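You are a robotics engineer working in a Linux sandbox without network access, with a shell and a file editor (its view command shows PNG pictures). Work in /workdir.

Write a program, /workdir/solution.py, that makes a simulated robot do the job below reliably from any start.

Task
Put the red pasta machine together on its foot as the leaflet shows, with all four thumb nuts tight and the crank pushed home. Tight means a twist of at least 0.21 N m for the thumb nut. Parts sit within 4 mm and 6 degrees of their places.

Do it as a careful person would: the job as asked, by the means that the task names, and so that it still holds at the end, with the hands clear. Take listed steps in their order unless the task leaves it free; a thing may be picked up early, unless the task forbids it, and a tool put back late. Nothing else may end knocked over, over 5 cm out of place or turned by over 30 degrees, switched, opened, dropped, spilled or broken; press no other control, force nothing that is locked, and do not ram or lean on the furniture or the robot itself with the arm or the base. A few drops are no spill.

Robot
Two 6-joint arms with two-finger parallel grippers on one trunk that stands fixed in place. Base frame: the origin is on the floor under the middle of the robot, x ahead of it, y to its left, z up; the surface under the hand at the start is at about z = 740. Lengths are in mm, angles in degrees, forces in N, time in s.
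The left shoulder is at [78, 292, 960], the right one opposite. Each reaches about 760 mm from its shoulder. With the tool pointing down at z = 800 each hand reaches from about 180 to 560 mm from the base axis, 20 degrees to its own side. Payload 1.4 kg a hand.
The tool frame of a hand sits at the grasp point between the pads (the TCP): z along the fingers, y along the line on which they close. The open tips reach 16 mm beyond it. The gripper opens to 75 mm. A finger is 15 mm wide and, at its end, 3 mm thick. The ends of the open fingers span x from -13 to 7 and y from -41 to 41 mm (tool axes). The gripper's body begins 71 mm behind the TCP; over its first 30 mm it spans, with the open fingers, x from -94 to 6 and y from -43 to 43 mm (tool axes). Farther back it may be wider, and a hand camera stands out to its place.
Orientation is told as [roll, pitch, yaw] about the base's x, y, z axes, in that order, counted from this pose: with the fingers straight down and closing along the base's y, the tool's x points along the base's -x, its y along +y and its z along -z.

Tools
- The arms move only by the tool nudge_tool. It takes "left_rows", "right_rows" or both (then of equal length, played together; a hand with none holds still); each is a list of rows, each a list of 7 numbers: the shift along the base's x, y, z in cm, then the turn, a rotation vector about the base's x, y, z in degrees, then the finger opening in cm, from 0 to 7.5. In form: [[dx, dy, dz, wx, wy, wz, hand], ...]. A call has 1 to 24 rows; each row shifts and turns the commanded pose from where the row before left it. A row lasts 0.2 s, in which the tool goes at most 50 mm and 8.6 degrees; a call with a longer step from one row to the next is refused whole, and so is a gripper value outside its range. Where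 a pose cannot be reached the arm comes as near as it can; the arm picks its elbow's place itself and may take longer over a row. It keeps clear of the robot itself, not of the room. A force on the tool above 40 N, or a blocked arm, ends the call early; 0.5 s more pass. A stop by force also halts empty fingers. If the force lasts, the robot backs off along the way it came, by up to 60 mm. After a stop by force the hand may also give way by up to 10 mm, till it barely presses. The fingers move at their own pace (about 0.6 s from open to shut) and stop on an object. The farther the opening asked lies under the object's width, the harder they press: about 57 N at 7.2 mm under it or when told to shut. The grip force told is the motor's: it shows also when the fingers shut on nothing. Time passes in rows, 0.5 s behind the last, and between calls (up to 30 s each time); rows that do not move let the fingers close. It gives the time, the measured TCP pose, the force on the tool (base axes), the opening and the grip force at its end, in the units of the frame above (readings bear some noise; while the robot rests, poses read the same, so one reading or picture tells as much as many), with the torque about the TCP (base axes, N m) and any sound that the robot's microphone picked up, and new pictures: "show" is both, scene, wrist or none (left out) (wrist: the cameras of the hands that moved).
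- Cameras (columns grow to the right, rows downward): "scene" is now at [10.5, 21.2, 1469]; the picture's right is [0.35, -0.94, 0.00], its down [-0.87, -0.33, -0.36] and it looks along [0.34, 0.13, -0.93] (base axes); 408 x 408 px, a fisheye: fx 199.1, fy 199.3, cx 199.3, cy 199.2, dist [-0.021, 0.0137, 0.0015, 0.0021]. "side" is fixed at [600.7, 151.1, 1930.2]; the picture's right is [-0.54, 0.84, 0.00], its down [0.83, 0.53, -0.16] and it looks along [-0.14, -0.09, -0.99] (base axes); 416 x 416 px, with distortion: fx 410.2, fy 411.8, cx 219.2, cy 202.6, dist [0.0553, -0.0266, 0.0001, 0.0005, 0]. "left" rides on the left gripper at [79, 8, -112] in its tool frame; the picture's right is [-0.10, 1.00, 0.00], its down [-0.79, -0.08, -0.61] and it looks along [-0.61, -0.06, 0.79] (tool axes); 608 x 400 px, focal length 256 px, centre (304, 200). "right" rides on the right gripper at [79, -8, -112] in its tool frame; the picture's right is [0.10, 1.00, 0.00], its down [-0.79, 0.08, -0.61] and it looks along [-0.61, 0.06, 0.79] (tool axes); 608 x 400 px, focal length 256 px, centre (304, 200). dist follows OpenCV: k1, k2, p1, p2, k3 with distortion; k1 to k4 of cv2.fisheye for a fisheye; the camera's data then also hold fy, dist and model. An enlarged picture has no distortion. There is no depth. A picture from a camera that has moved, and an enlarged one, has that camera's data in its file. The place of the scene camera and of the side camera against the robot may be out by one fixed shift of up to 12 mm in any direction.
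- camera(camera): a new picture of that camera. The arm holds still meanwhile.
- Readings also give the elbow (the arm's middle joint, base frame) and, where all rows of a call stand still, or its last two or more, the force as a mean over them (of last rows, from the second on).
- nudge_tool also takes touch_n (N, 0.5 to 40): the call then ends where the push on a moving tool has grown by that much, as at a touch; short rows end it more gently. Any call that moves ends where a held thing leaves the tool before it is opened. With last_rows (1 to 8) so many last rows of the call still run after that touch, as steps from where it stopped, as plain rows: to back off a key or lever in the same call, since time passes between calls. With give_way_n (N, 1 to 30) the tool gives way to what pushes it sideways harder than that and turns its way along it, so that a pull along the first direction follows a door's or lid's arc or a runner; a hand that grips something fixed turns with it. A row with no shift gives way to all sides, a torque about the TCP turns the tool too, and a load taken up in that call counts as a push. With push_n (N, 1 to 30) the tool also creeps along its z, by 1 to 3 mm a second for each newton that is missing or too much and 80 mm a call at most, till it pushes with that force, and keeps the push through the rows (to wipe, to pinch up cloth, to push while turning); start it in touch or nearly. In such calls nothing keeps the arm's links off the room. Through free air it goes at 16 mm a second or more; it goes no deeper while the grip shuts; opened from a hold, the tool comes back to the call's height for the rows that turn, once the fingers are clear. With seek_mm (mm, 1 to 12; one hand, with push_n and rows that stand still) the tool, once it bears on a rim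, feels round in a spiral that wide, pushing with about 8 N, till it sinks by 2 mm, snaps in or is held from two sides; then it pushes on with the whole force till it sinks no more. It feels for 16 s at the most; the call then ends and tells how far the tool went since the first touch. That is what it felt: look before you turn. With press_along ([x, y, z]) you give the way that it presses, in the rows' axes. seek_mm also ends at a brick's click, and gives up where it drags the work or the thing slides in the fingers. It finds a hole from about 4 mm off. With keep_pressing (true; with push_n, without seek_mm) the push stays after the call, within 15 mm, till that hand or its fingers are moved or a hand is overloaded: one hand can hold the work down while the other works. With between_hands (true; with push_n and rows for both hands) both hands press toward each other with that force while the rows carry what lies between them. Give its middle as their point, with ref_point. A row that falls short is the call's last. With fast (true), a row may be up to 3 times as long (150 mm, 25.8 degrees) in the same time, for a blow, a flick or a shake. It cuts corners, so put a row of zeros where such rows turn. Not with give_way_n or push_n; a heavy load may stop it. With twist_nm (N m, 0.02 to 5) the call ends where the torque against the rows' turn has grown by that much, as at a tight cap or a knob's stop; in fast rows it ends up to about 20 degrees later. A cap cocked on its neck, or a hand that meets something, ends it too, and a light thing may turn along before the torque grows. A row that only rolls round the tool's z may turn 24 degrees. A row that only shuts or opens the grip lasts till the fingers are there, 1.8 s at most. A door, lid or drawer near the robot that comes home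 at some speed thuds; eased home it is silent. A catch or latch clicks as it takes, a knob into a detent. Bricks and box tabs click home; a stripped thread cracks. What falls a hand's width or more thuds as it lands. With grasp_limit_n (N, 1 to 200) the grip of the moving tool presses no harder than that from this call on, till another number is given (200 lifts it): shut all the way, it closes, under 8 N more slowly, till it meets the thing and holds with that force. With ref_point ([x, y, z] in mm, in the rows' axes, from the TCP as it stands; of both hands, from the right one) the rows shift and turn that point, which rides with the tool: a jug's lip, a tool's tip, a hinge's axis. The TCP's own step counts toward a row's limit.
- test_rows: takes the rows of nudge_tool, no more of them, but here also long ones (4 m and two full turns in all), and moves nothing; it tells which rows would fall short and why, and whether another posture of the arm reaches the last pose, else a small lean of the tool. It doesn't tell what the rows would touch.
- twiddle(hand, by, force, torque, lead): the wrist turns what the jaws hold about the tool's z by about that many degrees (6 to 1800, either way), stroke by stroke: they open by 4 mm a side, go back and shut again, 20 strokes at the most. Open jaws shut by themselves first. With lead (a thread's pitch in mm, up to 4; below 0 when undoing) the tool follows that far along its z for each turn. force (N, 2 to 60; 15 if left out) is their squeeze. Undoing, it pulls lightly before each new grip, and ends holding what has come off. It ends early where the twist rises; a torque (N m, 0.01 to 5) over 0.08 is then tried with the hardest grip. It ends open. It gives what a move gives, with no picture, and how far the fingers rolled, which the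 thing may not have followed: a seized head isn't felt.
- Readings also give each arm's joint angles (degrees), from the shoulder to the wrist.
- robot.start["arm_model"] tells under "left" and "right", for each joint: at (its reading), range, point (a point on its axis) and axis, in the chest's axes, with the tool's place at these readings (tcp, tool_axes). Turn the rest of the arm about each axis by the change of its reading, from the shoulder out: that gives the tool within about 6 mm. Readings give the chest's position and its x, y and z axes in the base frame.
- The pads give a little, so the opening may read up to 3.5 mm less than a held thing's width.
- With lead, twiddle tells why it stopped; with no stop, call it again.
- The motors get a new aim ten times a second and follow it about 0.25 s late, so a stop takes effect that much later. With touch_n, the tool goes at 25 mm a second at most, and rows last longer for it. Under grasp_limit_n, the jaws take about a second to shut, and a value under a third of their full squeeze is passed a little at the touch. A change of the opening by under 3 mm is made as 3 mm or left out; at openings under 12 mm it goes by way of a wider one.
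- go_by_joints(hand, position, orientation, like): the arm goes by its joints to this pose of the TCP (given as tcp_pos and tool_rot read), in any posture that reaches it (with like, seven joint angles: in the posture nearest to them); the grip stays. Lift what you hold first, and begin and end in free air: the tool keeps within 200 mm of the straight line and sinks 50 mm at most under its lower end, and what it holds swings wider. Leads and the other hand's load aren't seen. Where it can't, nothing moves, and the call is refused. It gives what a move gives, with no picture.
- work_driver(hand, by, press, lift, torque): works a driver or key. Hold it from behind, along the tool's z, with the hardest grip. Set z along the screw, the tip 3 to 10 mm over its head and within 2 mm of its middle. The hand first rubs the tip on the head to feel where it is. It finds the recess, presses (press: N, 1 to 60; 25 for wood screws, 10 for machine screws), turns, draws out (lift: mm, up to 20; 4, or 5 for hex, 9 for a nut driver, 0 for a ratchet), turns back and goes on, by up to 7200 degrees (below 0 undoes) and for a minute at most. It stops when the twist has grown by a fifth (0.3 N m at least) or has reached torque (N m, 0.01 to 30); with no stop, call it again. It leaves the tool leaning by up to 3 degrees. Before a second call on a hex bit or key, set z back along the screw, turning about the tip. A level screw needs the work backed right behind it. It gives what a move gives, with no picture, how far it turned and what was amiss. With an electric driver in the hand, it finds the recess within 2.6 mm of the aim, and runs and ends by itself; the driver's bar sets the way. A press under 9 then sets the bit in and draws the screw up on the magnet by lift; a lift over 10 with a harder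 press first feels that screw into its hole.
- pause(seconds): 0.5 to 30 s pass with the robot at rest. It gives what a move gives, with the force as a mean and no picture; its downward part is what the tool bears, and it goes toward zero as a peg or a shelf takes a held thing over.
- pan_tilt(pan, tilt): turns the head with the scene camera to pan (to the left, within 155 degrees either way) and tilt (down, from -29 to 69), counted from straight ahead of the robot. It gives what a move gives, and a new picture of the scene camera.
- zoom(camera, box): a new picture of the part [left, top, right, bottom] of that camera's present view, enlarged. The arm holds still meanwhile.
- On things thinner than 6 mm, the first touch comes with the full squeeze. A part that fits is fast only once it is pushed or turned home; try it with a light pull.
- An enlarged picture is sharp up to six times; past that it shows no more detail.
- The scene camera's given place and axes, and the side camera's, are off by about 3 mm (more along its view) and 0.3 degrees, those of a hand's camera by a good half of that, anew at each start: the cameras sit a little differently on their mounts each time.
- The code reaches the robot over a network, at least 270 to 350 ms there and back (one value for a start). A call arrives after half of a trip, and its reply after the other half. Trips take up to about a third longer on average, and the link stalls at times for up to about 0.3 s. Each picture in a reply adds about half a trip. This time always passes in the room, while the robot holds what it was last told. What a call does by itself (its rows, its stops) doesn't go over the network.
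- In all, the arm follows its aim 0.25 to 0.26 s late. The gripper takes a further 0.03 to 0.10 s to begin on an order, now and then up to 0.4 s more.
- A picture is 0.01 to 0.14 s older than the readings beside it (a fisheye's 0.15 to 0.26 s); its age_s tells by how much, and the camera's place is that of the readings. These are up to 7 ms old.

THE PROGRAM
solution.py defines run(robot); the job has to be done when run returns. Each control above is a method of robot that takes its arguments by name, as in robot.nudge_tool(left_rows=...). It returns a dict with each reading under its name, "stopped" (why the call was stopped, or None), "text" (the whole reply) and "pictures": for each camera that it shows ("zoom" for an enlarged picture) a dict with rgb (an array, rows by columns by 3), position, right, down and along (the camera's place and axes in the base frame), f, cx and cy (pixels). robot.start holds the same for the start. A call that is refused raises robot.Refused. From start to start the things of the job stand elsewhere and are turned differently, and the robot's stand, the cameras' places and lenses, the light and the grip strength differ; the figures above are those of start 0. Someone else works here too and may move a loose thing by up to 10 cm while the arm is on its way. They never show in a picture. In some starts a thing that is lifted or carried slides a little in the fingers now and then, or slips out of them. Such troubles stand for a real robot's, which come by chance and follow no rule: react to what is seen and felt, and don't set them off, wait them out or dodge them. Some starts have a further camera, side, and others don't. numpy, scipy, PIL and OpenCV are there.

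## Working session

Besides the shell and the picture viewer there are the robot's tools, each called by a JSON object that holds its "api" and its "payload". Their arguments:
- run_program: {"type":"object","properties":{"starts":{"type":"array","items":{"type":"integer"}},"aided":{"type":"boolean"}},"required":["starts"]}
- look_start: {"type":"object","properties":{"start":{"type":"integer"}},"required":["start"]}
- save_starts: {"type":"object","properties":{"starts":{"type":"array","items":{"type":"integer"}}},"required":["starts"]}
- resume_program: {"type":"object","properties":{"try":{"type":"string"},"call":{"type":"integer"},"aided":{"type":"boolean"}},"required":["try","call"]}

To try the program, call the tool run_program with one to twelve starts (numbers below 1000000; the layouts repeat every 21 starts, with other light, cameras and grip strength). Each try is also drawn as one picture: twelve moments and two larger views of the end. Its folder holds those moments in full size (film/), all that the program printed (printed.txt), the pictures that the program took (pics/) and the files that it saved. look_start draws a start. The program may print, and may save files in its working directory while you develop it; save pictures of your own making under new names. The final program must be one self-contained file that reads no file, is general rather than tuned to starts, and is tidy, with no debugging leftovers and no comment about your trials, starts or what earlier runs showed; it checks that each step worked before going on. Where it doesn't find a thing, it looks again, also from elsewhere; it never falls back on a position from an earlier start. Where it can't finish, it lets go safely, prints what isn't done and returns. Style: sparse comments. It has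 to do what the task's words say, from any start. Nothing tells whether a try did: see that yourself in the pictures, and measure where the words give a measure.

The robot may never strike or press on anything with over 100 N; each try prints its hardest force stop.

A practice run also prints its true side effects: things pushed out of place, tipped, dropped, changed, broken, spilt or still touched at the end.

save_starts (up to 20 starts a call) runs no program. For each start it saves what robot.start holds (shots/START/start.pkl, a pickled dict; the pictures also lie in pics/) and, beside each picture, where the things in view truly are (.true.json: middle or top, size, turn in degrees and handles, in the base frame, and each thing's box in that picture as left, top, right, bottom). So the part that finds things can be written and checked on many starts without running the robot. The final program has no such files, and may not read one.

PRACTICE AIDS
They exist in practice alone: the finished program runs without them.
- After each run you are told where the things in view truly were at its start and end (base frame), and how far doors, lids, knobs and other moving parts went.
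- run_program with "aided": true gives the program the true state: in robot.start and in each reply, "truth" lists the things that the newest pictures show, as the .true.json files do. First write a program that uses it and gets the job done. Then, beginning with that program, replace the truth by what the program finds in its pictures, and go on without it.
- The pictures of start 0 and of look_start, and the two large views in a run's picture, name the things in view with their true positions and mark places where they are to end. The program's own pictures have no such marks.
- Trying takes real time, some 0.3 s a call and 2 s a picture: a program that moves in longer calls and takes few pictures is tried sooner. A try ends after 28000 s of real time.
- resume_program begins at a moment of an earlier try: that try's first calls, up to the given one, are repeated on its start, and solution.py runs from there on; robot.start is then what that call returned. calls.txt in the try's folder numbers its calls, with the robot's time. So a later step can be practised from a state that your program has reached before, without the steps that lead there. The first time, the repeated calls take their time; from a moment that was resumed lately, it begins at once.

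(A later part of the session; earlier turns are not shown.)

```bash
cd /workdir && cat src/i_hands.py
```

```text
# ---------------------------------------------------------------- handling

WEIGHTS = {'dial frame': 3.0, 'crank frame': 3.0, 'chute': 1.0, 'scraper': 0.1, 'bearing': 0.2, 'roller': 1.2,
           'yoke': 0.5, 'nut': 0.1, 'hopper': 0.5, 'crank': 0.5}
# The hand's camera sees these along their length, so the head's has to help.
END_ON = ('scraper', 'roller')
NUT_OPENING, NUT_ADVANCE, LIGHT_GRIP, TWIST, PUSH = 46.0, 0.85, 12, 0.26, 32.0


class Hands:
    """Fetches parts, carries them and sets them down or in."""

    def __init__(self, arms, bench, eyes, planner):
        self.arms, self.bench, self.eyes, self.planner = arms, bench, eyes, planner
        self.gauged, self.crank_drift = set(), 0.0

    def travel(self, arm, goal, opening=None):
        if slack(goal) < 0:
            raise Trouble('out of reach')
        for other in self.arms:
            if other is not arm and not other.parked and not other.held:
                arm.parked = True
                self.travel(other, PARK)
        if arm.adrift or arm.calls > 12 and not arm.held:
            arm.reset_command()
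        opening = arm.opening if opening is None else opening
        path = [arm.q]
        for corner in self.planner.route(arm, goal, opening):
            path += arm.sweep(path[-1], corner, 30 if arm.held else 42)
            path[-1:] = [(path[-2] + 3 * corner) / 4, corner]
        arm.follow(path[1:], opening)
        arm.parked = goal is PARK or goal is ALOFT
        arm.pulse_leads = {way: lead / 2 for way, lead in arm.pulse_leads.items()}
        log('  travel', arm.name, len(path), 'rows; miss', arm.q - goal, arm.tool()[:3, 3] - arm.tool(goal)[:3, 3], 'bias', arm.bias)  # DEBUG

    def gauge(self, arm):
        """Learns an arm's errors from pictures of its fingers and of the foot."""
        if arm in self.gauged:
            return
        s, middle, good = arm.side, self.bench.foot.place[:3, 3], 0
        for k, (at, lean, yaw) in enumerate((((-115, 120, 192), 10, 10), ((-85, 90, 182), 25, -70), ((-65, 60, 192), 30, 60))):
            tool = pose(rz(-35 * s) @ ry(-lean) @ rz(yaw * s) @ DOWN, middle + np.array(at) * (1, s, 1))
            self.travel(arm, arm.joints(tool), 75)
            if k == 0:
                self.eyes.gauge_fingers(arm, self.eyes.look(arm, apply(arm.tool(), [(0, -42, 16), (0, 42, 16), (0, 0, -30)]), 8))
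            good += self.eyes.anchor(arm, self.eyes.look(arm))
        if good < 2:
            raise Trouble(f'the {arm.name} hand does not see the foot')
        self.gauged.add(arm)

    def pick(self, thing, move):
        """Pinches a part as planned and lifts it."""
        arm, opening = move.arm, np.clip(move.span + 2 * move.gap, 12, 75)
        tool = thing.place @ move.tool
        self.travel(arm, arm.joints(shifted(tool, HOVER * way_out(tool))), opening)
        kind, was = thing.kind, thing.place
        if not self.eyes.spot(arm, thing, 5):
            raise Lost(thing)
        if thing.kind != kind or norm(offset(thing.place, was)[3:]) > 25:
            raise Trouble(f'the {kind} is not as it seemed')
        tool = thing.place @ move.tool
        arm.follow(arm.line(shifted(tool, 14 * way_out(tool)), 10))
        self.eyes.spot(arm, thing, 2)
        thing.upset = True
        if move.scooping:
            self.scoop(arm, thing.place @ move.tool)
        else:
            self.pinch(arm, thing, move, opening)
        log('   width', arm.width, 'of', move.width)  # DEBUG
        if not max(move.width - 5, 1) < arm.width < move.span + 3:
            self.let_go(arm, opening)
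            raise Lost(thing) if len(thing.failures) > 3 - 2 * thing.unproven else Trouble(f'missed the {thing.kind}')
        grip = inv(thing.place) @ arm.tool()
        slid = move.tool[:3, 1] @ (apply(move.tool, PINCH) - apply(grip, PINCH)) * move.tool[:3, 1]
        share = np.clip((arm.width - move.width) / (move.span - move.width + 1e-6), 0, 1)
        across = unit(share * move.tool[:3, 1] + (1 - share) * move.grip[:3, 1])
        slid += across @ (apply(move.grip, PINCH) - apply(move.tool, PINCH)) * across
        squared = angle(grip[:3, 1], across) * unit(np.cross(grip[:3, 1], across))
        arm.in_hand = arm.last_seen = arm.as_taken = inv(nudged(grip, np.r_[slid, squared], apply(grip, PINCH)))
        for giver in self.arms:
            if giver.held:
                self.let_go(giver, giver.width + 18)
        arm.held, arm.weight, thing.unproven, thing.upset = thing, WEIGHTS[thing.kind], False, False
        arm.follow(arm.line(shifted(arm.tool(), HOVER * way_out(arm.tool())), 12))
        view = self.eyes.look(arm, apply(thing.place, thing.shape.corners), 12 + norm(squared) / 2)
        if not self.eyes.gauge_load(arm, view, 1.5 + norm(squared) / 25):
            raise Trouble(f'the {thing.kind} is not seen in the hand')

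    def pinch(self, arm, thing, move, opening):
        """Lowers the open fingers round a part and shuts them, unless they have come to rest on top of it."""
        tool = thing.place @ move.tool
        lowest = np.vstack([apply(tool, LOWEST), finger_centres(tool[None], np.array([opening]))[0]])
        grazing = (lowest[:, 2] - self.bench.floor(lowest)).min() < 3
        for height, tolerance in ((14, (4, 0.4 * move.gap, 5, 3, 4, 3)), (2 * grazing, (1.8, 0.4 * move.gap, 1.5, 3, 4, 3))):
            goal = shifted(tool, height * way_out(tool))
            if height < 14:
                arm.follow(arm.line(goal, 8), free=not grazing)
            arm.trim(goal, apply(goal, PINCH), np.kron(np.eye(2), goal[:3, :3].T) / np.c_[list(tolerance)], 2)
            log('   at', height, 'miss in tool', np.kron(np.eye(2), goal[:3, :3].T) @ offset(arm.tool(), goal))  # DEBUG
        if grazing:
            arm.press(arm.line(shifted(tool, -1.5 * UP))[-1:] * 2, [np.zeros(6)] * 2, PINCH)
            log('   grazed at', offset(arm.tool(), tool))  # DEBUG
        thin = np.ptp(apply(thing.place, thing.shape.corners)[:, 2]) < 7
        for dips in range(3):
            above = (apply(arm.tool(), PINCH) - apply(tool, PINCH))[2]
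            if above > (-1 if thin else 3) and dips < 2:
                arm.dip(above + 2 * thin, PINCH, 0.5)
                log('   dipped from', above, 'to', offset(arm.tool(), tool))  # DEBUG
        if above < (4.5 if thing.kind == 'scraper' and not grazing else 7.5):
            arm.grip(0)

    def scoop(self, arm, tool):
        """Slides the lower finger over the table up to a standing scraper, and keeps it down while the jaws shut."""
        up, ahead = tool[:3, 1] * np.sign(tool[2, 1]), unit(tool[:3, 2] * (1, 1, 0))
        goal = shifted(tool, 8 * up + 2.5 * ahead)
        start = shifted(goal, 7 * UP - 9 * ahead)
        arm.follow(arm.line(start, 8), 26, free=False)
        arm.trim(start, apply(start, TIPS), np.diag([0.5, 0.5, 0.2, 0.2, 0.2, 0.2]), 2)
        for _ in range(2):
            arm.dip(max((arm.tool() - goal)[2, 3], 0) + 3, TIPS, 0.5)
            log('   landed at', offset(arm.tool(), goal))  # DEBUG
        for most in (6, 7, 7, 7):
            left = (goal - arm.tool())[:3, 3] @ ahead
            if left > 1.8:
                path = arm.line(shifted(arm.tool(), min(left, most) * ahead - min((arm.tool() - goal)[2, 3], 6) * UP), 2)
                arm.press(path[:1] + path, [np.r_[ahead - 3 * UP, 0, 0, 0]] * (len(path) + 1), TIPS)
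                log('   slid to', offset(arm.tool(), goal), arm.force)  # DEBUG
        self.eyes.note_look(arm)  # DEBUG
        if (arm.tool() - goal)[2, 3] < 10:
            openings = np.array([26, 26, 22, 22, 18, 18, 14, 14, 0, 0, 0])
            path = [arm.q + arm.sinking((30 - max(width, 10)) / 2 * up[2], TIPS) for width in openings]
            arm.send(arm.pressing(path, [np.r_[-2.5 * UP, 0, 0, 0]] * len(path), TIPS), openings, grasp_limit_n=200)
            arm.grip(0)
        log('   shut at', offset(arm.tool(), tool), arm.force)  # DEBUG

    def hand_over(self, giver):
        """A scraper that lay flat is held by its edges, so the other hand takes it by its faces."""
        thing, taker = giver.held, next(arm for arm in self.arms if arm is not giver)
        self.travel(giver, PARK)
        posture, move = self.planner.handover(giver, taker)
        log('== hand over', giver.name, posture, 'cost %.1f' % move.cost, apply(move.tool, PINCH), move.tool[:3, 2])  # DEBUG
        self.travel(giver, posture)
        thing.failures.append((taker, move.tool))
        self.pick(thing, move)
        return taker

    def drag(self, thing, push):
        """Pushes a part over the table."""
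        arm, way, was = push.arm, unit(push.shift), thing.middle()
        self.travel(arm, arm.joints(shifted(push.tool, 40 * UP)), push.width)
        for doubt, height in ((5, 20), (2, 0)):
            if not self.eyes.spot(arm, thing, doubt) and doubt == 5:
                raise Lost(thing)
            options = self.planner.pushes(thing, way, push.at, [arm], push.tool)
            if not options or norm(thing.middle() - was) > 25:
                raise Trouble(f'the {thing.kind} is not as it seemed')
            push = min(options, key=lambda other: other.cost + norm(other.shift - push.shift) / 3)
            log('   touch %.1f' % push.cost, thing.middle(), push.normal, push.width, push.shift)  # DEBUG
            start = shifted(push.tool, height * UP - 4 * push.normal)
            if norm(offset(start, arm.tool())[3:]) > 6:
                self.travel(arm, arm.joints(shifted(start, 20 * UP)), push.width)
            arm.follow(arm.line(start, 8), push.width)
        tool, normal, shift = push.tool, push.normal, push.shift
        arm.trim(start, apply(start, PINCH), np.diag([0.5, 0.5, 0.5, 0.1, 0.1, 0.1]), 2)
        log('   above', offset(arm.tool(), start), 'lean', lean(tool), arm.q)  # DEBUG
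        gone = np.r_[0, 1, 2.5, np.arange(5, norm(shift) + 4, 5.0)]
        path = arm.joints(np.array([shifted(tool, far * way - min(far / 2, 3) * UP - max(3 - far, 0) * normal) for far in gone]))
        if slack(path).min() < -1:
            raise Trouble('out of reach')
        arm.press(path, np.outer(np.minimum(gone / 10, 1), np.r_[0.4 * (way - UP), 0, 0, 0]), (0, 0, 10))
        log('   dragged', offset(arm.tool(), tool), 'of', shift, arm.force)  # DEBUG
        thing.place, thing.upset = pushed(thing, push.at, (arm.tool()[:3, 3] - tool[:3, 3]) * (1, 1, 0)), True
        arm.follow(arm.line(shifted(arm.tool(), 36 * UP), 8), free=False)
        if not self.eyes.spot(arm, thing, 8, False):
            self.bench.things.remove(thing)

    def let_go(self, arm, opening, height=HOVER):
        """Opens the hand and draws it back."""
        arm.held, arm.weight = None, 0.0
        arm.grip(opening)
        tool = arm.tool()
        paths = [arm.joints(np.array([shifted(tool, far * way) for far in np.linspace(0, height, 6)[1:]]))
                 for way in (way_out(tool), unit(way_out(tool) - tool[:3, 2]), -tool[:3, 2])]
        paths = [path for path in paths if slack(path).min() > min(2, slack(arm.q) - 0.5)]
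        arm.follow(paths[0] if paths else arm.sweep(arm.q, arm.q - (0, height / 8, 0, 0, 0, 0), 10))

    def release_opening(self, arm):
        """How wide the fingers have room to open."""
        for gap in (9, 6, 4):
            width = np.clip(arm.width + 2 * gap + 2, 12, 75)
            tips = finger_centres(arm.tool()[None], np.array([width]))
            if self.planner.clearance(tips, np.tile(FINGER_BALLS[:, 3], 2), [arm.held], 3, False)[0] > 1:
                break
        return width

    def holding(self, arm, place):
        return place @ inv(arm.in_hand)

    def set_down(self, arm, target):
        thing = arm.held
        self.travel(arm, arm.joints(self.holding(arm, shifted(target.place, target.entry * UP))))
        self.eyes.gauge_load(arm, self.eyes.look(arm, apply(thing.place, thing.shape.corners), 12))
        self.stir(arm, target, -5, 0.5, np.zeros(7))
        for _ in range(3):
            depth = self.depth(arm, target)
            if depth > -2.5:
                break
            self.stir(arm, target, depth - 7, 0.5, np.zeros(3))
        log('   set down at', offset(thing.place, target.place))  # DEBUG
        if self.depth(arm, target) > 15:
            raise Trouble(f'the {thing.kind} does not reach the table')
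        self.let_go(arm, self.release_opening(arm))
        thing.place = self.bench.rested(thing.shape, levelled(thing), thing.middle())
        thing.moves += 1
        if not self.eyes.spot(arm, thing, 5):
            raise Lost(thing)

    def put_back(self, arm):
        """Draws the part in the hand out of wherever it is, and sets it down on a free spot."""
        thing = arm.held
        if self.planner.clearance(apply(thing.place, thing.shape.at)[None], 0, [thing], table=False)[0] < 4:
            top = self.bench.foot.place[2, 3] + STUD_TOP + 15 - apply(thing.place, thing.shape.corners)[:, 2].min()
            arm.follow(arm.line(shifted(arm.tool(), np.clip(top, 10, 125) * UP), 8), free=False)
        usual = [nearest_rest(thing), RESTS[thing.kind][0]]
        hanging = [ry(-lean) @ DOWN @ arm.in_hand[:3, :3] for lean in (0, 25)]
        for rests, count, leeway in ((usual, 140, 1), (usual, 2000, 3), (hanging, 2000, 3), (hanging, 2000, 12)):
            spot = self.planner.best_target(arm, self.planner.spots(thing, rests, count), leeway)
            if spot:
                thing.upset = rests is hanging
                return self.set_down(arm, spot)
        raise Trouble(f'there is no place to set the {thing.kind} down')

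    def watch(self, arm, target, margin):
        """Sets the arm's error and the part's place in the hand right, by a picture of the part and its seat."""
        thing = arm.held
        gate = shifted(target.gate(), -4 * target.way)
        view = self.eyes.look(arm, np.vstack([apply(p, thing.shape.corners) for p in (thing.place, gate)]), margin)
        head = self.eyes.anchor(arm, view) and thing.kind in END_ON and self.eyes.glance(thing.middle())
        if not self.eyes.gauge_load(arm, view, 1.0, head):
            raise Trouble(f'the {thing.kind} is not seen in the hand')

    def aim(self, arm, target, gate):
        """Lines the part up so that the shoulder alone can take it to the gate."""
        weights = np.diag(1 / np.array(GATES[arm.held.kind][1]))
        for look in range(3):
            self.watch(arm, target, 22)
            for pulses in range(3):
                step, miss = arm.correction(self.holding(arm, gate), gate[:3, 3], weights, later=[1])
                step[1] = 0 if 0.2 < step[1] < 1.3 else step[1] - 0.6
                log('    aim', offset(arm.held.place, gate), 'miss %.1f' % miss)  # DEBUG
                if miss < 1 + 0.2 * look and not step[1] or not step.any():
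                    break
                arm.pulse(step)
            if pulses < 2:
                break
        if arm.held.kind in ROUND:
            target.adopt(arm.held.place, ROUND[arm.held.kind])

    def depth(self, arm, target):
        """How far the part still is from its target."""
< truncated lines 263-269 >
...ow, depth, len(sways) + 1)[1:]]
        if sways[-1] > 1.5:
            places = places[-1:] * len(places)
        first = self.bench.foot.place[:3, 0]
        axes, phases = np.array([first, np.cross(target.way, first)]), np.arange(len(sways)) * np.pi / 4
        forces = np.c_[np.cos(phases), np.sin(phases)] * oval * np.c_[sways] @ axes - push * target.way
        twists = 0.11 * sways * np.sin(phases / 2) * (arm.held.kind == 'scraper' and sways[-1] > 1.5 and oval[0] == 1)
        self.force_through(arm, places, np.c_[forces, np.outer(twists, UP)])

    def force_through(self, arm, places, wrenches):
        path = arm.joints(self.holding(arm, np.array(places)))
        if slack(path).min() < -1:
            raise Trouble('out of reach')
        arm.press(path, wrenches, arm.in_hand[:3, 3])

    def sink(self, arm, target):
        """Lowers the part to its target, feeling round wherever it sticks; tells whether it has got there."""
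        narrows, ovals = map(np.array, zip(*GATES[arm.held.kind][0].items()))
        narrows = narrows - norm(target.place[:3, 3] - target.seat[:3, 3])
        stuck = 0
        while stuck < 3:
            depth = self.depth(arm, target)
            if depth < 1.2 or stuck and depth < min(4, narrows[narrows > 0].min() - 2):
                return True
            if stuck:
                stop, oval = depth - 3.5, ovals[np.argmin(np.abs(narrows - depth))]
                self.stir(arm, target, stop, 1.8, np.linspace(0.4, 1.6, 22) + 0.8 * stuck, oval)
            else:
                stop = max(*(narrows[narrows < depth + 2] - 4), depth - 28, -2.5)
                plumb = depth > narrows.max() and target.way[2] > 0.9
                self.stir(arm, target, stop, 2.2, np.full(int((depth - stop) / 5) + 7, 1 - 0.5 * plumb), plumb=plumb)
            log('   sink', stuck, 'at', offset(arm.held.place, target.place), 'stop %.1f' % stop, arm.force)  # DEBUG
            stuck = 0 if self.depth(arm, target) < stop + 1.8 else stuck + 1
        return False

    def approaches(self, arm, target):
        """The lead-ins that the arm has reach and room for, best first."""
        gate, rated = target.gate(), []
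        for first, stages in lead_ins(arm.held.kind):
            tools = self.holding(arm, gate @ np.array([first] + [stage[0] for stage in stages]))
            q, cost = self.planner.strain(arm, tools, 10 * UP, 25, 1)
            if np.isfinite(cost).all():
                room = self.planner.arm_clearance(arm, q, [arm.width], [arm.held], 4).min()
                outward = gate[:3, :3] @ stages[0][1][:3] @ unit((gate[:3, 3] - self.bench.foot.place[:3, 3]) * X)
                rated.append((cost.max() - 2 * room - 3 * outward * (arm.held.kind == 'bearing'), first, stages))
        return [(first, stages) for _, first, stages in sorted(rated, key=lambda r: r[0])[:2]] or [(np.eye(4), [])]

    def lead_in(self, arm, gate, first, stages):
        down = np.r_[-1.5 * UP, 0, 0, 0]
        places, wrenches = [gate @ shifted(first, -z * UP) for z in (-1, 1, 2.5, 2.5)], [down] * 4
        for place, wrench, rows in stages:
            start, before, step = places[-1], wrenches[-1], offset(gate @ place, places[-1])
            wrench = down + np.kron(np.eye(2), gate[:3, :3]) @ wrench
            for share in np.linspace(0, 1, rows + 1)[1:]:
                places.append(nudged(start, share * step))
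                wrenches.append(before + share * (wrench - before))
        self.force_through(arm, places, wrenches)
        log('   led in to', offset(arm.held.place, gate))  # DEBUG

    def insert(self, arm, target):
        """Takes the part in the hand through its gate and down to its seat."""
        kind, ways = arm.held.kind, self.approaches(arm, target)
        self.travel(arm, arm.joints(self.holding(arm, shifted(target.gate() @ ways[0][0], 14 * target.way))))
        self.watch(arm, target, 200)
        if kind == 'nut':
            return self.start_nut(arm, target)
        along, swing = target.place[:3, 1], arm.jacobian(target.place[:3, 3])[:3, 1]
        aside = np.clip(12 * (swing @ along) / swing[2], -2, 2) * (kind == 'roller')
        sight = (target.gate() - arm.camera())[:3, 3]
        doubtful = np.r_[0, 0, 0, 0.3 * UP] if kind in END_ON else np.r_[unit(sight - sight @ target.way * target.way), 0, 0, 0]
        for attempt, farther in enumerate((0, 1.5, 0, -1.5, 3, -3)):
            first, stages = ways[attempt // 2 % len(ways)]
            gate = nudged(target.gate(), farther * doubtful)
            arm.follow(arm.line(self.holding(arm, shifted(gate @ first, aside * along + 5 * target.way)), 6), free=not attempt)
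            self.aim(arm, target, shifted(gate @ first, aside * along))
            if stages:
                self.lead_in(arm, gate, first, stages)
            if self.sink(arm, target) and kind == 'chute':
                self.stir(arm, target, target.seat[2, 3] - target.place[2, 3] - 2, 1.8, np.linspace(0.8, 3, 20), (1, 0.3))
            self.watch(arm, target, 22)
            off = offset(arm.held.place, target.place)[:3]
            log('   ended at', offset(arm.held.place, target.place), 'aside', aside)  # DEBUG
            deep, sideways = self.depth(arm, target) < (8 if kind == 'crank' else 4.3), np.cross(off, target.way)
            if deep and norm(sideways @ along if kind in END_ON else sideways) < 4 and angle(arm.held.place[:3, 1], along) < 4:
                return
            aside = np.clip(aside - 0.6 * off @ along, -3, 3) * (kind in END_ON)
        raise Trouble(f'the {kind} does not go in')

    def peck(self, arm, target):
        """Lowers the nut till it rests on its stud; tells how high it stands there, as felt and seen."""
        goal, touches, felt = 4.5, 0, self.depth(arm, target)
        while touches < 2 and goal > -8 and felt > 6.6:
            arm.dip(felt - goal, arm.in_hand[:3, 3], 0.6)
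            log('   dipped to', offset(arm.held.place, target.place), arm.force)  # DEBUG
            sunk, felt = felt - self.depth(arm, target), self.depth(arm, target)
            touching = felt < 11 or norm(arm.force) > 10
            goal, touches = goal - (2.5 if touching else 5), touches + (touching and (sunk < 0.8 or not touches))
        self.watch(arm, target, 22)
        log('   nut at', offset(arm.held.place, target.place))  # DEBUG
        seen, astray = self.depth(arm, target), norm(offset(arm.held.place, target.place)[:2]) > 4.5
        return max((felt + seen) / 2, seen - 1, 9 * astray)

    def start_nut(self, arm, target):
        """Sets the nut on its stud and gives it a first turn.

        The camera tells distance poorly, so each try goes to where the stud is likeliest to be after the misses.
        The tip has entered when the nut stands clearly low, or well below where it stood after a miss."""
        arm.follow(arm.line(self.holding(arm, shifted(target.gate(), 10 * UP)), 6))
        target.place = self.eyes.gauge_stud(arm, target.place)
        sight = unit((target.place - arm.camera())[:3, 3] * (1, 1, 0))
        grid = np.mgrid[-4:3:0.25, -2:2:0.25].reshape(2, -1).T
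        spots, odds = grid @ [sight, np.cross(UP, sight)], np.exp(-norm((grid + (0.6, 0.1)) / (1.5, 0.6), axis=1) ** 2 / 2)
        entered = 7.15
        for _ in range(16):
            likeliest = max(spots, key=lambda spot: odds @ np.exp(-norm(spots - spot, axis=1) ** 2))
            self.aim(arm, target, shifted(target.gate(), likeliest))
            height = self.peck(arm, target)
            if height < entered:
                break
            entered = np.clip(height - 2.3, entered, 8.3)
            missed = np.exp(-norm((spots - (arm.held.place - target.place)[:3, 3])[:, :2], axis=1) ** 2)
            odds *= 1 - (0.8 if height > 8.3 else 0.55) * missed
            for _ in range(4):
                if self.depth(arm, target) < 12:
                    arm.pulse(arm.sinking(self.depth(arm, target) - 15, arm.in_hand[:3, 3]))
        else:
            raise Trouble('the nut does not go on')
        start = shifted(target.place, (self.depth(arm, target) - 2) * UP)
        places = np.array([start @ pose(rz(-a)) for a in range(8, 180, 8)])
        q, cost = self.planner.strain(arm, self.holding(arm, places), 20 * UP, 36, 6)
        free = np.isfinite(cost)
        free[free] = self.planner.arm_clearance(arm, q[free], [arm.width + 14], [arm.held], 6) > -1
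        count = int(np.cumprod(free).sum())
        log('   first stroke', count * 8)  # DEBUG
        if count:
            self.force_through(arm, places[:count], [np.r_[-1.8 * UP, 0, 0, 0]] * count)

    def twists(self, arm, nut, path):
        """Makes a stroke in short steps, and yields the twist about the nut's axis after each."""
        aims = [arm.rest_aim(q) + way * arm.band(q) for q, way in zip(path, arm.leads(path, arm.LEAST_STEP))]
        for i in range(2, min(len(path), 23), 2):
            arm.send([aims[i - 1], aims[i], aims[i]])
            yield arm.torque[2] + np.cross((arm.tool() - nut.place)[:3, 3], arm.force)[2] / 1000

    def tighten(self, arm, nut, path, idle, firm):
        """A stroke with the hardest grip; counts on the steps in a row in which the nut withstands the twist."""
        try:
            for twist, friction in zip(self.twists(arm, nut, path), idle):
                firm = (firm + 1) * (twist - friction > TWIST)
                log('    twist %.2f idle %.2f' % (twist, friction))  # DEBUG
                if firm > 1:
                    break
        except Slipped:
            firm += 1
        arm.grip(NUT_OPENING, LIGHT_GRIP)
        if arm.adrift:
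            arm.reset_command()
        return firm

    def screw_down(self, nut, seat):
        """Runs a nut down its stud with a light grip, then with the hardest till it is tight.

        The joints' friction shows in the twist, so a stroke with open fingers is made first to tell it."""
        nut.place = shifted(seat, (nut.place - seat)[2, 3] * UP)
        arm, tools = self.planner.stroke(nut)
        log('== screw', arm.name, 'lean', lean(tools[0]), 'range', 6 * (len(tools) - 1))  # DEBUG
        self.travel(arm, arm.joints(shifted(tools[0], 24 * way_out(tools[0]))), NUT_OPENING)
        self.eyes.anchor(arm, self.eyes.look(arm), nut)
        arm.follow(arm.line(tools[0], 8))
        tools, turns = inv(nut.place) @ tools, (len(tools) - 1) / 60
        lead, idle, firm, seen = np.zeros(6), [], 0, True
        try:
            for count in range(int(18 / turns)):
                if count % 3 == 0 or idle or not seen:
                    seen = self.eyes.gauge_nut(arm, nut, seat)
                    goal = nut.place @ tools[0]
                    arm.trim(goal, apply(goal, PINCH), np.kron(np.eye(2), goal[:3, :3].T) / np.c_[[2, 3, 2, 4, 5, 20]], 2)
                height, path = (nut.place - seat)[2, 3], arm.joints(nut.place @ tools)
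                log('   height %.2f' % height)  # DEBUG
                legs = []
                if idle or not seen:
                    arm.grip(0)
                    if abs(arm.width - 26) > 4:
                        nut.failures.append((arm, tools[0]))
                        raise Trouble('missed the nut') if seen or len(nut.failures) < 3 else Lost(nut)
                if idle:
                    firm = self.tighten(arm, nut, path, idle, firm)
                    if firm > 1 and height < 2:
                        return
                elif height < 0.4 or count * turns > 12:
                    arm.grip(NUT_OPENING)
                    idle = list(self.twists(arm, nut, path))
                else:
                    legs = [(paced(path), 0)]
                last = len(path) - 1 if legs else np.argmin(norm(path - arm.q, axis=1))
                arm.stride(legs + [(paced(path[last::-1]), NUT_OPENING)], lead, grasp_limit_n=LIGHT_GRIP)
                lead = np.clip(lead + 0.6 * (path[0] - arm.q), -2, 2)
                nut.place = shifted(nut.place, -min(NUT_ADVANCE * turns, height) * UP)
            raise Trouble('the nut does not get tight')
        finally:
            self.let_go(arm, NUT_OPENING, 30)

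    def swing_down(self, arm, seat):
        """Lets the crank down along its arc, the handle turning in a light grip."""
        start, tool = offset(inv(seat) @ arm.held.place, np.eye(4))[4], arm.tool()
        handles = np.array([apply(seat @ pose(ry(a)), HANDLE) for a in np.linspace(start, 0, 19)])
        q, cost = self.planner.strain(arm, raised(np.array([tool] * 19), handles - handles[0] + 1.5 * seat[:3, 1]), 20 * UP, 30, 2)
        free = np.isfinite(cost)
        free[free] = self.planner.arm_clearance(arm, q[free], [arm.width + 10], [arm.held], 6) > -1
        count = int(np.cumprod(free).sum())
        log('   swing down from', start, 'steps', count)  # DEBUG
        if count > 1:
            arm.grip(0, 3)
            arm.follow(q[1:count], free=False)

    def push_home(self, crank, seat):
        """Takes the crank by its hub, turns it to hang straight down and presses it in."""
        way, crank.place = seat[:3, 1], seat
        arm, grip = self.planner.pushing_grip(crank, seat)
        log('== push', arm.name, (seat @ grip)[:3, 2], arm.joints(seat @ grip))  # DEBUG
        tool = shifted(seat @ grip, -8 * way)
        self.travel(arm, arm.joints(shifted(tool, 35 * way_out(tool))), 42)
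        try:
            off = self.eyes.gauge_crank(arm, crank, seat)
            tool = seat @ pose(ry(off[4]), (0, min(off[1], 0), 0)) @ grip
            for height in (14, 0):
                goal = shifted(tool, height * way_out(tool))
                arm.follow(arm.line(goal, 8))
                self.eyes.anchor(arm, self.eyes.look(arm, apply(seat, crank.shape.corners), 40))
                arm.trim(goal, apply(goal, PINCH), np.kron(np.eye(2), goal[:3, :3].T) / np.c_[[1.5, 3, 1.5, 3, 4, 3]], 2)
            arm.grip(0)
            log('   width', arm.width)  # DEBUG
            if abs(arm.width - 19) > 3:
                crank.failures.append((arm, grip))
                raise Trouble('missed the crank')
            goal = nudged(arm.tool(), np.r_[(0.5 - off[1]) * way, -(off[4] + self.crank_drift) * way], seat[:3, 3])
            for _ in range(2):
                arm.follow(arm.line(goal, 3), free=False)
            ramp = PUSH * np.r_[np.linspace(0, 1, 11), np.ones(5), np.linspace(1, 0, 8)]
            arm.press([arm.joints(goal)] * len(ramp), np.outer(ramp, np.r_[way, 0, 0, 0]), apply(inv(goal), seat[:3, 3]))
            log('   pushed', offset(arm.tool(), goal), arm.force)  # DEBUG
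        finally:
            self.let_go(arm, 42, 35)
        off = self.eyes.gauge_crank(arm, crank, seat)
        self.crank_drift = np.clip(self.crank_drift + 0.4 * off[4], -6, 6)
        if off[1] < -3.8 or abs(off[4]) > 3.5:
            raise Trouble('the crank is not home')


class Lost(Trouble):
    """A part is not where it was."""

    def __init__(self, thing):
        super().__init__(f'the {thing.kind} is gone')
        self.thing = thing
```

```bash
cd /workdir && cat src/f_bench.py; cat lg.sh
```

```text
# ---------------------------------------------------------------- what stands on the table

FRAMES = ('dial frame', 'crank frame')
PARTS = {'dial frame': 1, 'crank frame': 1, 'chute': 1, 'scraper': 2, 'bearing': 4, 'roller': 2, 'yoke': 2, 'nut': 4,
         'hopper': 1, 'crank': 1}
MAIN_MATERIAL = {'dial frame': RED, 'crank frame': RED, 'yoke': RED, 'bearing': BRASS, 'scraper': BLUE, 'crank': WOOD,
                 'chute': PALE, 'hopper': PALE, 'roller': PALE, 'nut': BLACK}
# After how many degrees about the upright a part looks the same again.
PERIOD = {'scraper': 180, 'bearing': 180, 'roller': 180, 'yoke': 180, 'hopper': 180, 'nut': 30}
# The ways a part can lie, the usual one first.
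FRAME_RESTS = [EYE, rx(90), rx(-70), rx(180), ry(90)]
RESTS = {'dial frame': FRAME_RESTS, 'crank frame': FRAME_RESTS, 'chute': [EYE, ry(90), ry(206)],
         'scraper': [EYE, ry(90), ry(180)], 'bearing': [EYE, rx(90), ry(90), rx(180)], 'roller': [EYE],
         'yoke': [EYE, rx(90), rx(168)], 'nut': [EYE, rx(180), rx(90)], 'hopper': [EYE, rx(180), ry(70)],
         'crank': [ry(-90), ry(90)]}


def nearest_rest(thing):
    return max(RESTS[thing.kind], key=lambda rest: rest[2] @ thing.place[2, :3])


def levelled(thing):
    """The turn of a part that lies flat about as this one does."""
    rest = nearest_rest(thing)
    return rz(yaw_of(thing.place[:3, :3] @ rest.T)) @ rest


class Sighting:
    def __init__(self, view, kind, place, fit):
        area, agreement, self.shown, _ = view.match(SHAPES[kind], [place], 0)[0]
        self.kind, self.place, self.fit, self.quality, self.agreement = kind, place, fit, fit.quality, agreement
        self.score, self.outline = area * fit.quality, fit.count * (fit.quality - 0.55) / view.scale(fit.centre)
        self.worth, self.sharp = self.score + 6 * self.outline, fit.quality > 0.62 and self.outline > 8 and agreement > -0.4
        self.good = agreement > 0.2 and fit.quality > 0.52 and agreement + fit.quality > 0.95 and self.shown > 0.12


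class Bench:
    """The table, the walls beside it and the things on it."""

    def __init__(self):
        self.things, self.phantoms, self.fixtures, self.walls, self.table = [], [], {}, [], None

    @property
    def foot(self):
        return self.fixtures['foot']

    def bodies(self, but=()):
        return [t.body() for t in [*self.fixtures.values(), *self.things] if t not in but]

    def missing(self):
        kinds = [t.kind for t in self.things]
        short = [kind for kind, count in PARTS.items() if kinds.count(kind) < count]
        return list(dict.fromkeys([*FRAMES, *short])) if set(short) & set(FRAMES) else short

    def on_table(self, points, margin=0.0):
        place, half = self.table
        return (np.abs(apply(inv(place), points)[..., :2]) < half - margin).all(-1)

    def floor(self, points):
        """The height of what a thing would rest on, under each point."""
        if 'rack' not in self.fixtures:
            return np.full(points.shape[:-1], TABLE_Z)
        board = SHAPES['rack'].pieces[0].high
        return TABLE_Z + board[2] * (np.abs(apply(inv(self.fixtures['rack'].place), points)) < board)[..., :2].all(-1)

    def rested(self, shape, turn, at, rock=False):
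        """The pose of a shape that rests with its middle above a point; with rock, it tips along its length."""
        places = []
        for tip in np.arange(-14, 15, 1.0) if rock else [0]:
            tipped = rot(unit(np.cross(UP, turn[:, 1])) * tip) @ turn
            place = pose(tipped, np.r_[at[:2], 0] - tipped @ shape.middle)
            points = apply(place, shape.at if rock else shape.corners)
            lift = np.max((self.floor(points) if rock else TABLE_Z) - points[:, 2])
            places.append((lift, shifted(place, lift * UP)))
        return min(places, key=lambda p: p[0])[1]

    def near_rack(self, shape, place):
        return self.floor(apply(place, shape.at[::4])).max() > TABLE_Z

    def slid(self, view, shape, place, shift, rise=0.001):
        """The place moved so that it shifts by so many pixels: over the table, and by the share rise up or down."""
        middle = apply(place, shape.middle)
        ray = view.rays(view.pixels(middle) + shift)
        weighted = ray / (1, 1, rise ** 2)
        return shifted(place, view.eye + ray * (weighted @ (middle - view.eye)) / (weighted @ ray) - middle)

    def sight(self, view, kind, place, screens, sway=0.0):
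        """Settles a guess at a part on the picture's edges and rates it; sway is the camera's doubt in height."""
        shape = SHAPES[kind]
        middle = apply(place, shape.middle)
        raised = shifted(place, view.ground(view.pixels(middle), middle[2] + 8) - middle)
        loose = kind in ('scraper', 'roller') and self.near_rack(shape, raised)
        place = raised if loose else place
        first, tilt = int(np.clip(4 * view.scale(place[:3, 3]), 6, 14)), 0.3 + sway / 2
        for _ in range(1 + loose):
            if loose:
                level = rot(np.cross(UP, place[:3, 1]) * np.degrees(place[2, 1])) @ place[:3, :3]
                pixel = view.pixels(apply(place, shape.middle))
                for _ in range(2):
                    place = self.rested(shape, level, view.ground(pixel, apply(place, shape.middle)[2]), True)
            doubt = spread(rz(yaw_of(place)), 6, 6, 0.3 + sway * (1 + loose), tilt + 3 * loose,
                           tilt + 10 * loose * (kind == 'scraper'), 8)
            fit = view.fit([(shape, place)], doubt, screens, reaches=(first, first * 2 // 3, 4))
            place = fit.motion @ place
        return Sighting(view, kind, place, fit)

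    def settle(self, view, kind, place, screens, doubt):
        """The same for a part whose place is known within some mm."""
        first = int(np.clip(1.5 * doubt * view.scale(place[:3, 3]), 6, 16))
        tilt = 0.3 * doubt + 4 * (kind == 'scraper')
        covariance = spread(rz(yaw_of(place)), doubt, doubt, 0.5 * doubt, 0.3 * doubt, tilt, doubt)
        fit = view.fit([(SHAPES[kind], place)], covariance, screens, reaches=(first, first * 2 // 3, 5, 4))
        return Sighting(view, kind, fit.motion @ place, fit)

    def refind(self, view, thing, screens, doubt):
        """The best sighting of a part that lies within some mm of where it was, and at about the same height."""
        starts, height = [thing.place], thing.middle()[2]
        for reach, step in ((4.5, 0), (2, 1), (1.5, 0.6), (1, 0.3))[:4 if doubt > 3 else 2]:
            middle = apply(starts[-1], thing.shape.middle)
            places = [nudged(starts[-1], np.r_[0, 0, 0, yaw * UP], middle) for yaw in np.unique(np.array([-1, 0, 1]) * step * doubt)]
            (*_, shift), best = max(zip(view.match(thing.shape, places, reach * doubt), places), key=lambda r: r[0][0] * (1 + r[0][1]))
            starts.append(self.slid(view, thing.shape, best, shift, 0.25))
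        ray = unit(apply(starts[-1], thing.shape.middle) - view.eye)
        starts += [shifted(starts[-1], s * 0.8 * doubt * ray / max(-ray[2], 0.4)) for s in BOTH]
        return max((self.settle(view, thing.kind, start, screens, doubt) for start in starts),
                   key=lambda s: s.worth - 0.06 * abs(s.worth) * ((apply(s.place, thing.shape.middle)[2] - height) / doubt) ** 2)

    def in_machine(self, thing):
        return thing.middle()[2] > TABLE_Z + 35 and (np.abs(apply(inv(self.foot.place), thing.middle())[:2]) < (88, 108)).all()

    def search(self, view, kind, turns, pixel, reach, screens, sway=0.0, tries=3):
        """The best sightings of a part in one of these turns, near a pixel."""
        shape = SHAPES[kind]
        height = apply(self.rested(shape, turns[0], UP), shape.middle)[2]
        places = [self.rested(shape, turn, view.ground(pixel, height)) for turn in turns]
        ranked = sorted(zip(view.match(shape, places, reach), places), key=lambda r: -r[0][0])
        chosen = []
        for (area, agreement, _, shift), place in ranked:
            if len(chosen) < tries and area > 0.6 * ranked[0][0][0] and agreement > 0.15 and all(
                    norm(offset(place, other)[3:]) > 20 for other, _ in chosen):
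                chosen.append((place, self.slid(view, shape, place, shift)))
        return [self.sight(view, kind, place, screens, sway) for _, place in chosen]

    def turns(self, kind, rest):
        step = min(30.0, 420 / SHAPES[kind].radius)
        period = PERIOD.get(kind, 360) if rest[2, 2] ** 2 > 0.99 else 360
        return [rz(yaw) @ rest for yaw in np.linspace(0, period, int(period / step), endpoint=False)]

    def prepare(self, view, screens):
        """Sets a picture up for finding parts: only the table counts, and not what is known on it."""
        view.classify()
        y, x = np.mgrid[:view.size[1]:4, :view.size[0]:4]
        within = self.on_table(view.ground(np.dstack([x, y]), TABLE_Z + 4), 2)
        within = cv2.resize(np.uint8(within), tuple(view.size), interpolation=cv2.INTER_NEAREST)
        view.hidden |= (within == 0) & (view.like[RED] < 0) & (view.like[BLUE] < 0)
        view.hide([body for body in screens if body[0] is not SHAPES['rack']])
        if 'rack' in self.fixtures:
            board = np.zeros_like(view.hidden)
            view.paint(board, self.fixtures['rack'].body(), 1)
            view.like[WOOD][cv2.dilate(board, np.ones((5, 5), np.uint8)) > 0] = 0

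    def discover(self, view, screens=(), sway=0.0, fallen=False):
        """Adds the missing parts that a picture shows; with fallen, also those that lie in another way."""
        screens = list(screens)
        self.prepare(view, self.bodies() + screens)
        found = []
        for material in dict.fromkeys(MAIN_MATERIAL.values()):
            spent = np.zeros_like(view.hidden)
            for _ in range(14):
                kinds = [k for k in self.missing() if MAIN_MATERIAL[k] == material]
                mask = np.uint8((view.like[material] > 0.2) & (view.hidden + spent == 0))
                count, labels, stats, centres = cv2.connectedComponentsWithStats(
                    cv2.morphologyEx(mask, cv2.MORPH_OPEN, np.ones((3, 3), np.uint8)))
                if count < 2 or not kinds:
                    break
                blob = 1 + np.argmax(stats[1:, cv2.CC_STAT_AREA])
                if stats[blob, cv2.CC_STAT_AREA] < 40 * view.scale(view.ground(centres[blob])) ** 2:
                    break
                sightings = [s for kind in kinds for rest in RESTS[kind][:None if fallen else 1]
                             for s in self.search(view, kind, self.turns(kind, rest), centres[blob],
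                                                  0.7 * SHAPES[kind].radius + 5, self.bodies() + screens, sway)]
                if globals().get('DEBUG'): print(material, view.ground(centres[blob]), stats[blob, 4], [(s.kind, round(s.agreement, 2), round(s.quality, 2), round(s.shown, 2), round(s.score)) for s in sightings])  # DEBUG
                least = (0.55 if material == BLACK else 0.3) * bool(fallen or sway)
                sightings = [s for s in sightings if s.good and s.shown > least and self.room_for(s)]
                if sightings:
                    best = max(sightings, key=lambda s: s.score)
                    found.append(Thing(best.kind, best.place))
                    self.things.append(found[-1])
                    view.hide([found[-1].body()])
                    view.hidden |= cv2.dilate(view.hidden, np.ones((7, 7), np.uint8)) & (labels == blob)
                else:
                    spent[labels == blob] = 1
        if any(t.kind in FRAMES for t in found):
            self.tell_frames_apart(view, [t for t in found if t.kind in FRAMES], screens)
        return found

    def room_for(self, sighting):
        points = apply(sighting.place, SHAPES[sighting.kind].at[::3])
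        others = [body for body in self.bodies() if body[0] is not SHAPES['rack']]
        if any(t.kind == sighting.kind and norm(t.middle() - sighting.fit.centre) < 12 for t in self.phantoms):
            return False
        return self.on_table(points.mean(0)) and all(np.mean(s.distance(apply(inv(p), points)) < -2) < 0.2 for s, p in others)

    def find_fixture(self, view, kind, near, reach, yaws):
        shape = SHAPES[kind]
        for _ in range(2):
            places = [self.rested(shape, rz(yaw), near) for yaw in yaws]
            (_, agreement, _, shift), place = max(zip(view.match(shape, places, reach), places), key=lambda r: r[0][0])
            place, reach = self.slid(view, shape, place, shift), 30
            near = apply(place, shape.middle)
        free = 10 if kind == 'foot' else 0.5
        fit = view.fit([(shape, place)], spread(EYE, 10, 10, free, 0.3, 0.3, 4), self.bodies(), reaches=(14, 9, 6, 4, 4))
        if agreement > 0.2 and fit.quality > 0.35:
            self.fixtures[kind] = Thing(kind, fit.motion @ place)

    def find_table(self, view):
        green = cv2.morphologyEx(np.uint8(view.like[GREEN] > 0.6), cv2.MORPH_OPEN, np.ones((9, 9), np.uint8))
        _, labels, stats, _ = cv2.connectedComponentsWithStats(green)
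        y, x = np.nonzero(labels == 1 + np.argmax(stats[1:, cv2.CC_STAT_AREA]))
        points = view.ground(np.c_[x, y][::7])
        centre, _, yaw = cv2.minAreaRect(np.float32(points[:, :2]))
        place = pose(rz((yaw + 45) % 90 - 45), (*centre, TABLE_Z))
        half = np.abs(apply(inv(place), points))[:, :2].max(0)
        self.table = place, half
        self.walls = [(place[:3, i], place[:3, i] @ place[:3, 3] + half[i]) for i in (0, 1)]

    def survey(self, view):
        """Reads the first picture of the whole table. The foot's known height sets the camera right."""
        self.find_table(view.classify())
        self.prepare(view, [])
        self.find_fixture(view, 'foot', self.table[0][:3, 3], 300, np.arange(-30, 31, 3))
        if 'foot' not in self.fixtures:
            raise Trouble('the foot is not in sight')
        level = pose(rz(yaw_of(self.foot.place)), (*self.foot.place[:2, 3], TABLE_Z + FOOT_HEIGHT))
        view.place, self.foot.place = level @ inv(self.foot.place) @ view.place, level
        self.find_table(view)
        for kind, yaws in (('leaflet', np.arange(-20, 21, 2)), ('rack', np.arange(-45, 46, 3))):
            view.hide(self.bodies())
            self.find_fixture(view, kind, self.table[0][:3, 3] + (200 * (kind == 'leaflet'), 0, 0), 450, yaws)
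        self.discover(view)

    def tell_frames_apart(self, view, frames, screens):
        """The side frames differ only in their boss, which may face away; evidence for kind and side adds up."""
        self.prepare(view, [*self.bodies(frames), *screens])
        for frame in frames:
            others = [*self.bodies([frame]), *screens]
            seen = [self.settle(view, kind, frame.place @ pose(rz(a)), others, 2) for kind in FRAMES for a in (0, 180)]
            log('     frames', [(round(s.score), round(s.outline), round(yaw_of(s.place))) for s in seen])  # DEBUG
            if any(s.good for s in seen):
                frame.evidence += np.reshape([s.worth for s in seen], (2, 2)) * view.scale(frame.middle())
        both = [t for t in self.things if t.kind in FRAMES]
        orders = [kinds for kinds in itertools.permutations((0, 1), len(both))
                  if all(FRAMES[k] == t.kind for k, t in zip(kinds, both) if t.fitted)]
        for k, frame in zip(max(orders, key=lambda kinds: sum(t.evidence[k].max() for k, t in zip(kinds, both))), both):
            flip = not frame.fitted and frame.evidence[k, 1] > frame.evidence[k, 0]
            frame.become(FRAMES[k], frame.place @ pose(rz(180 * flip)))
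            frame.evidence = np.roll(frame.evidence, int(flip), 1)
#!/bin/bash
# lg.sh run from to [pattern]
awk -v a=$2 -v b=$3 '$1 ~ /^[0-9]+$/ && $1>=a && $1<=b' /workdir/runs/$1/log.txt | grep -E "${4:-.}" | sed -E 's/array//g; s/ +/ /g; s/\[ /[/g; s/ \]/]/g' | cut -c1-170
```

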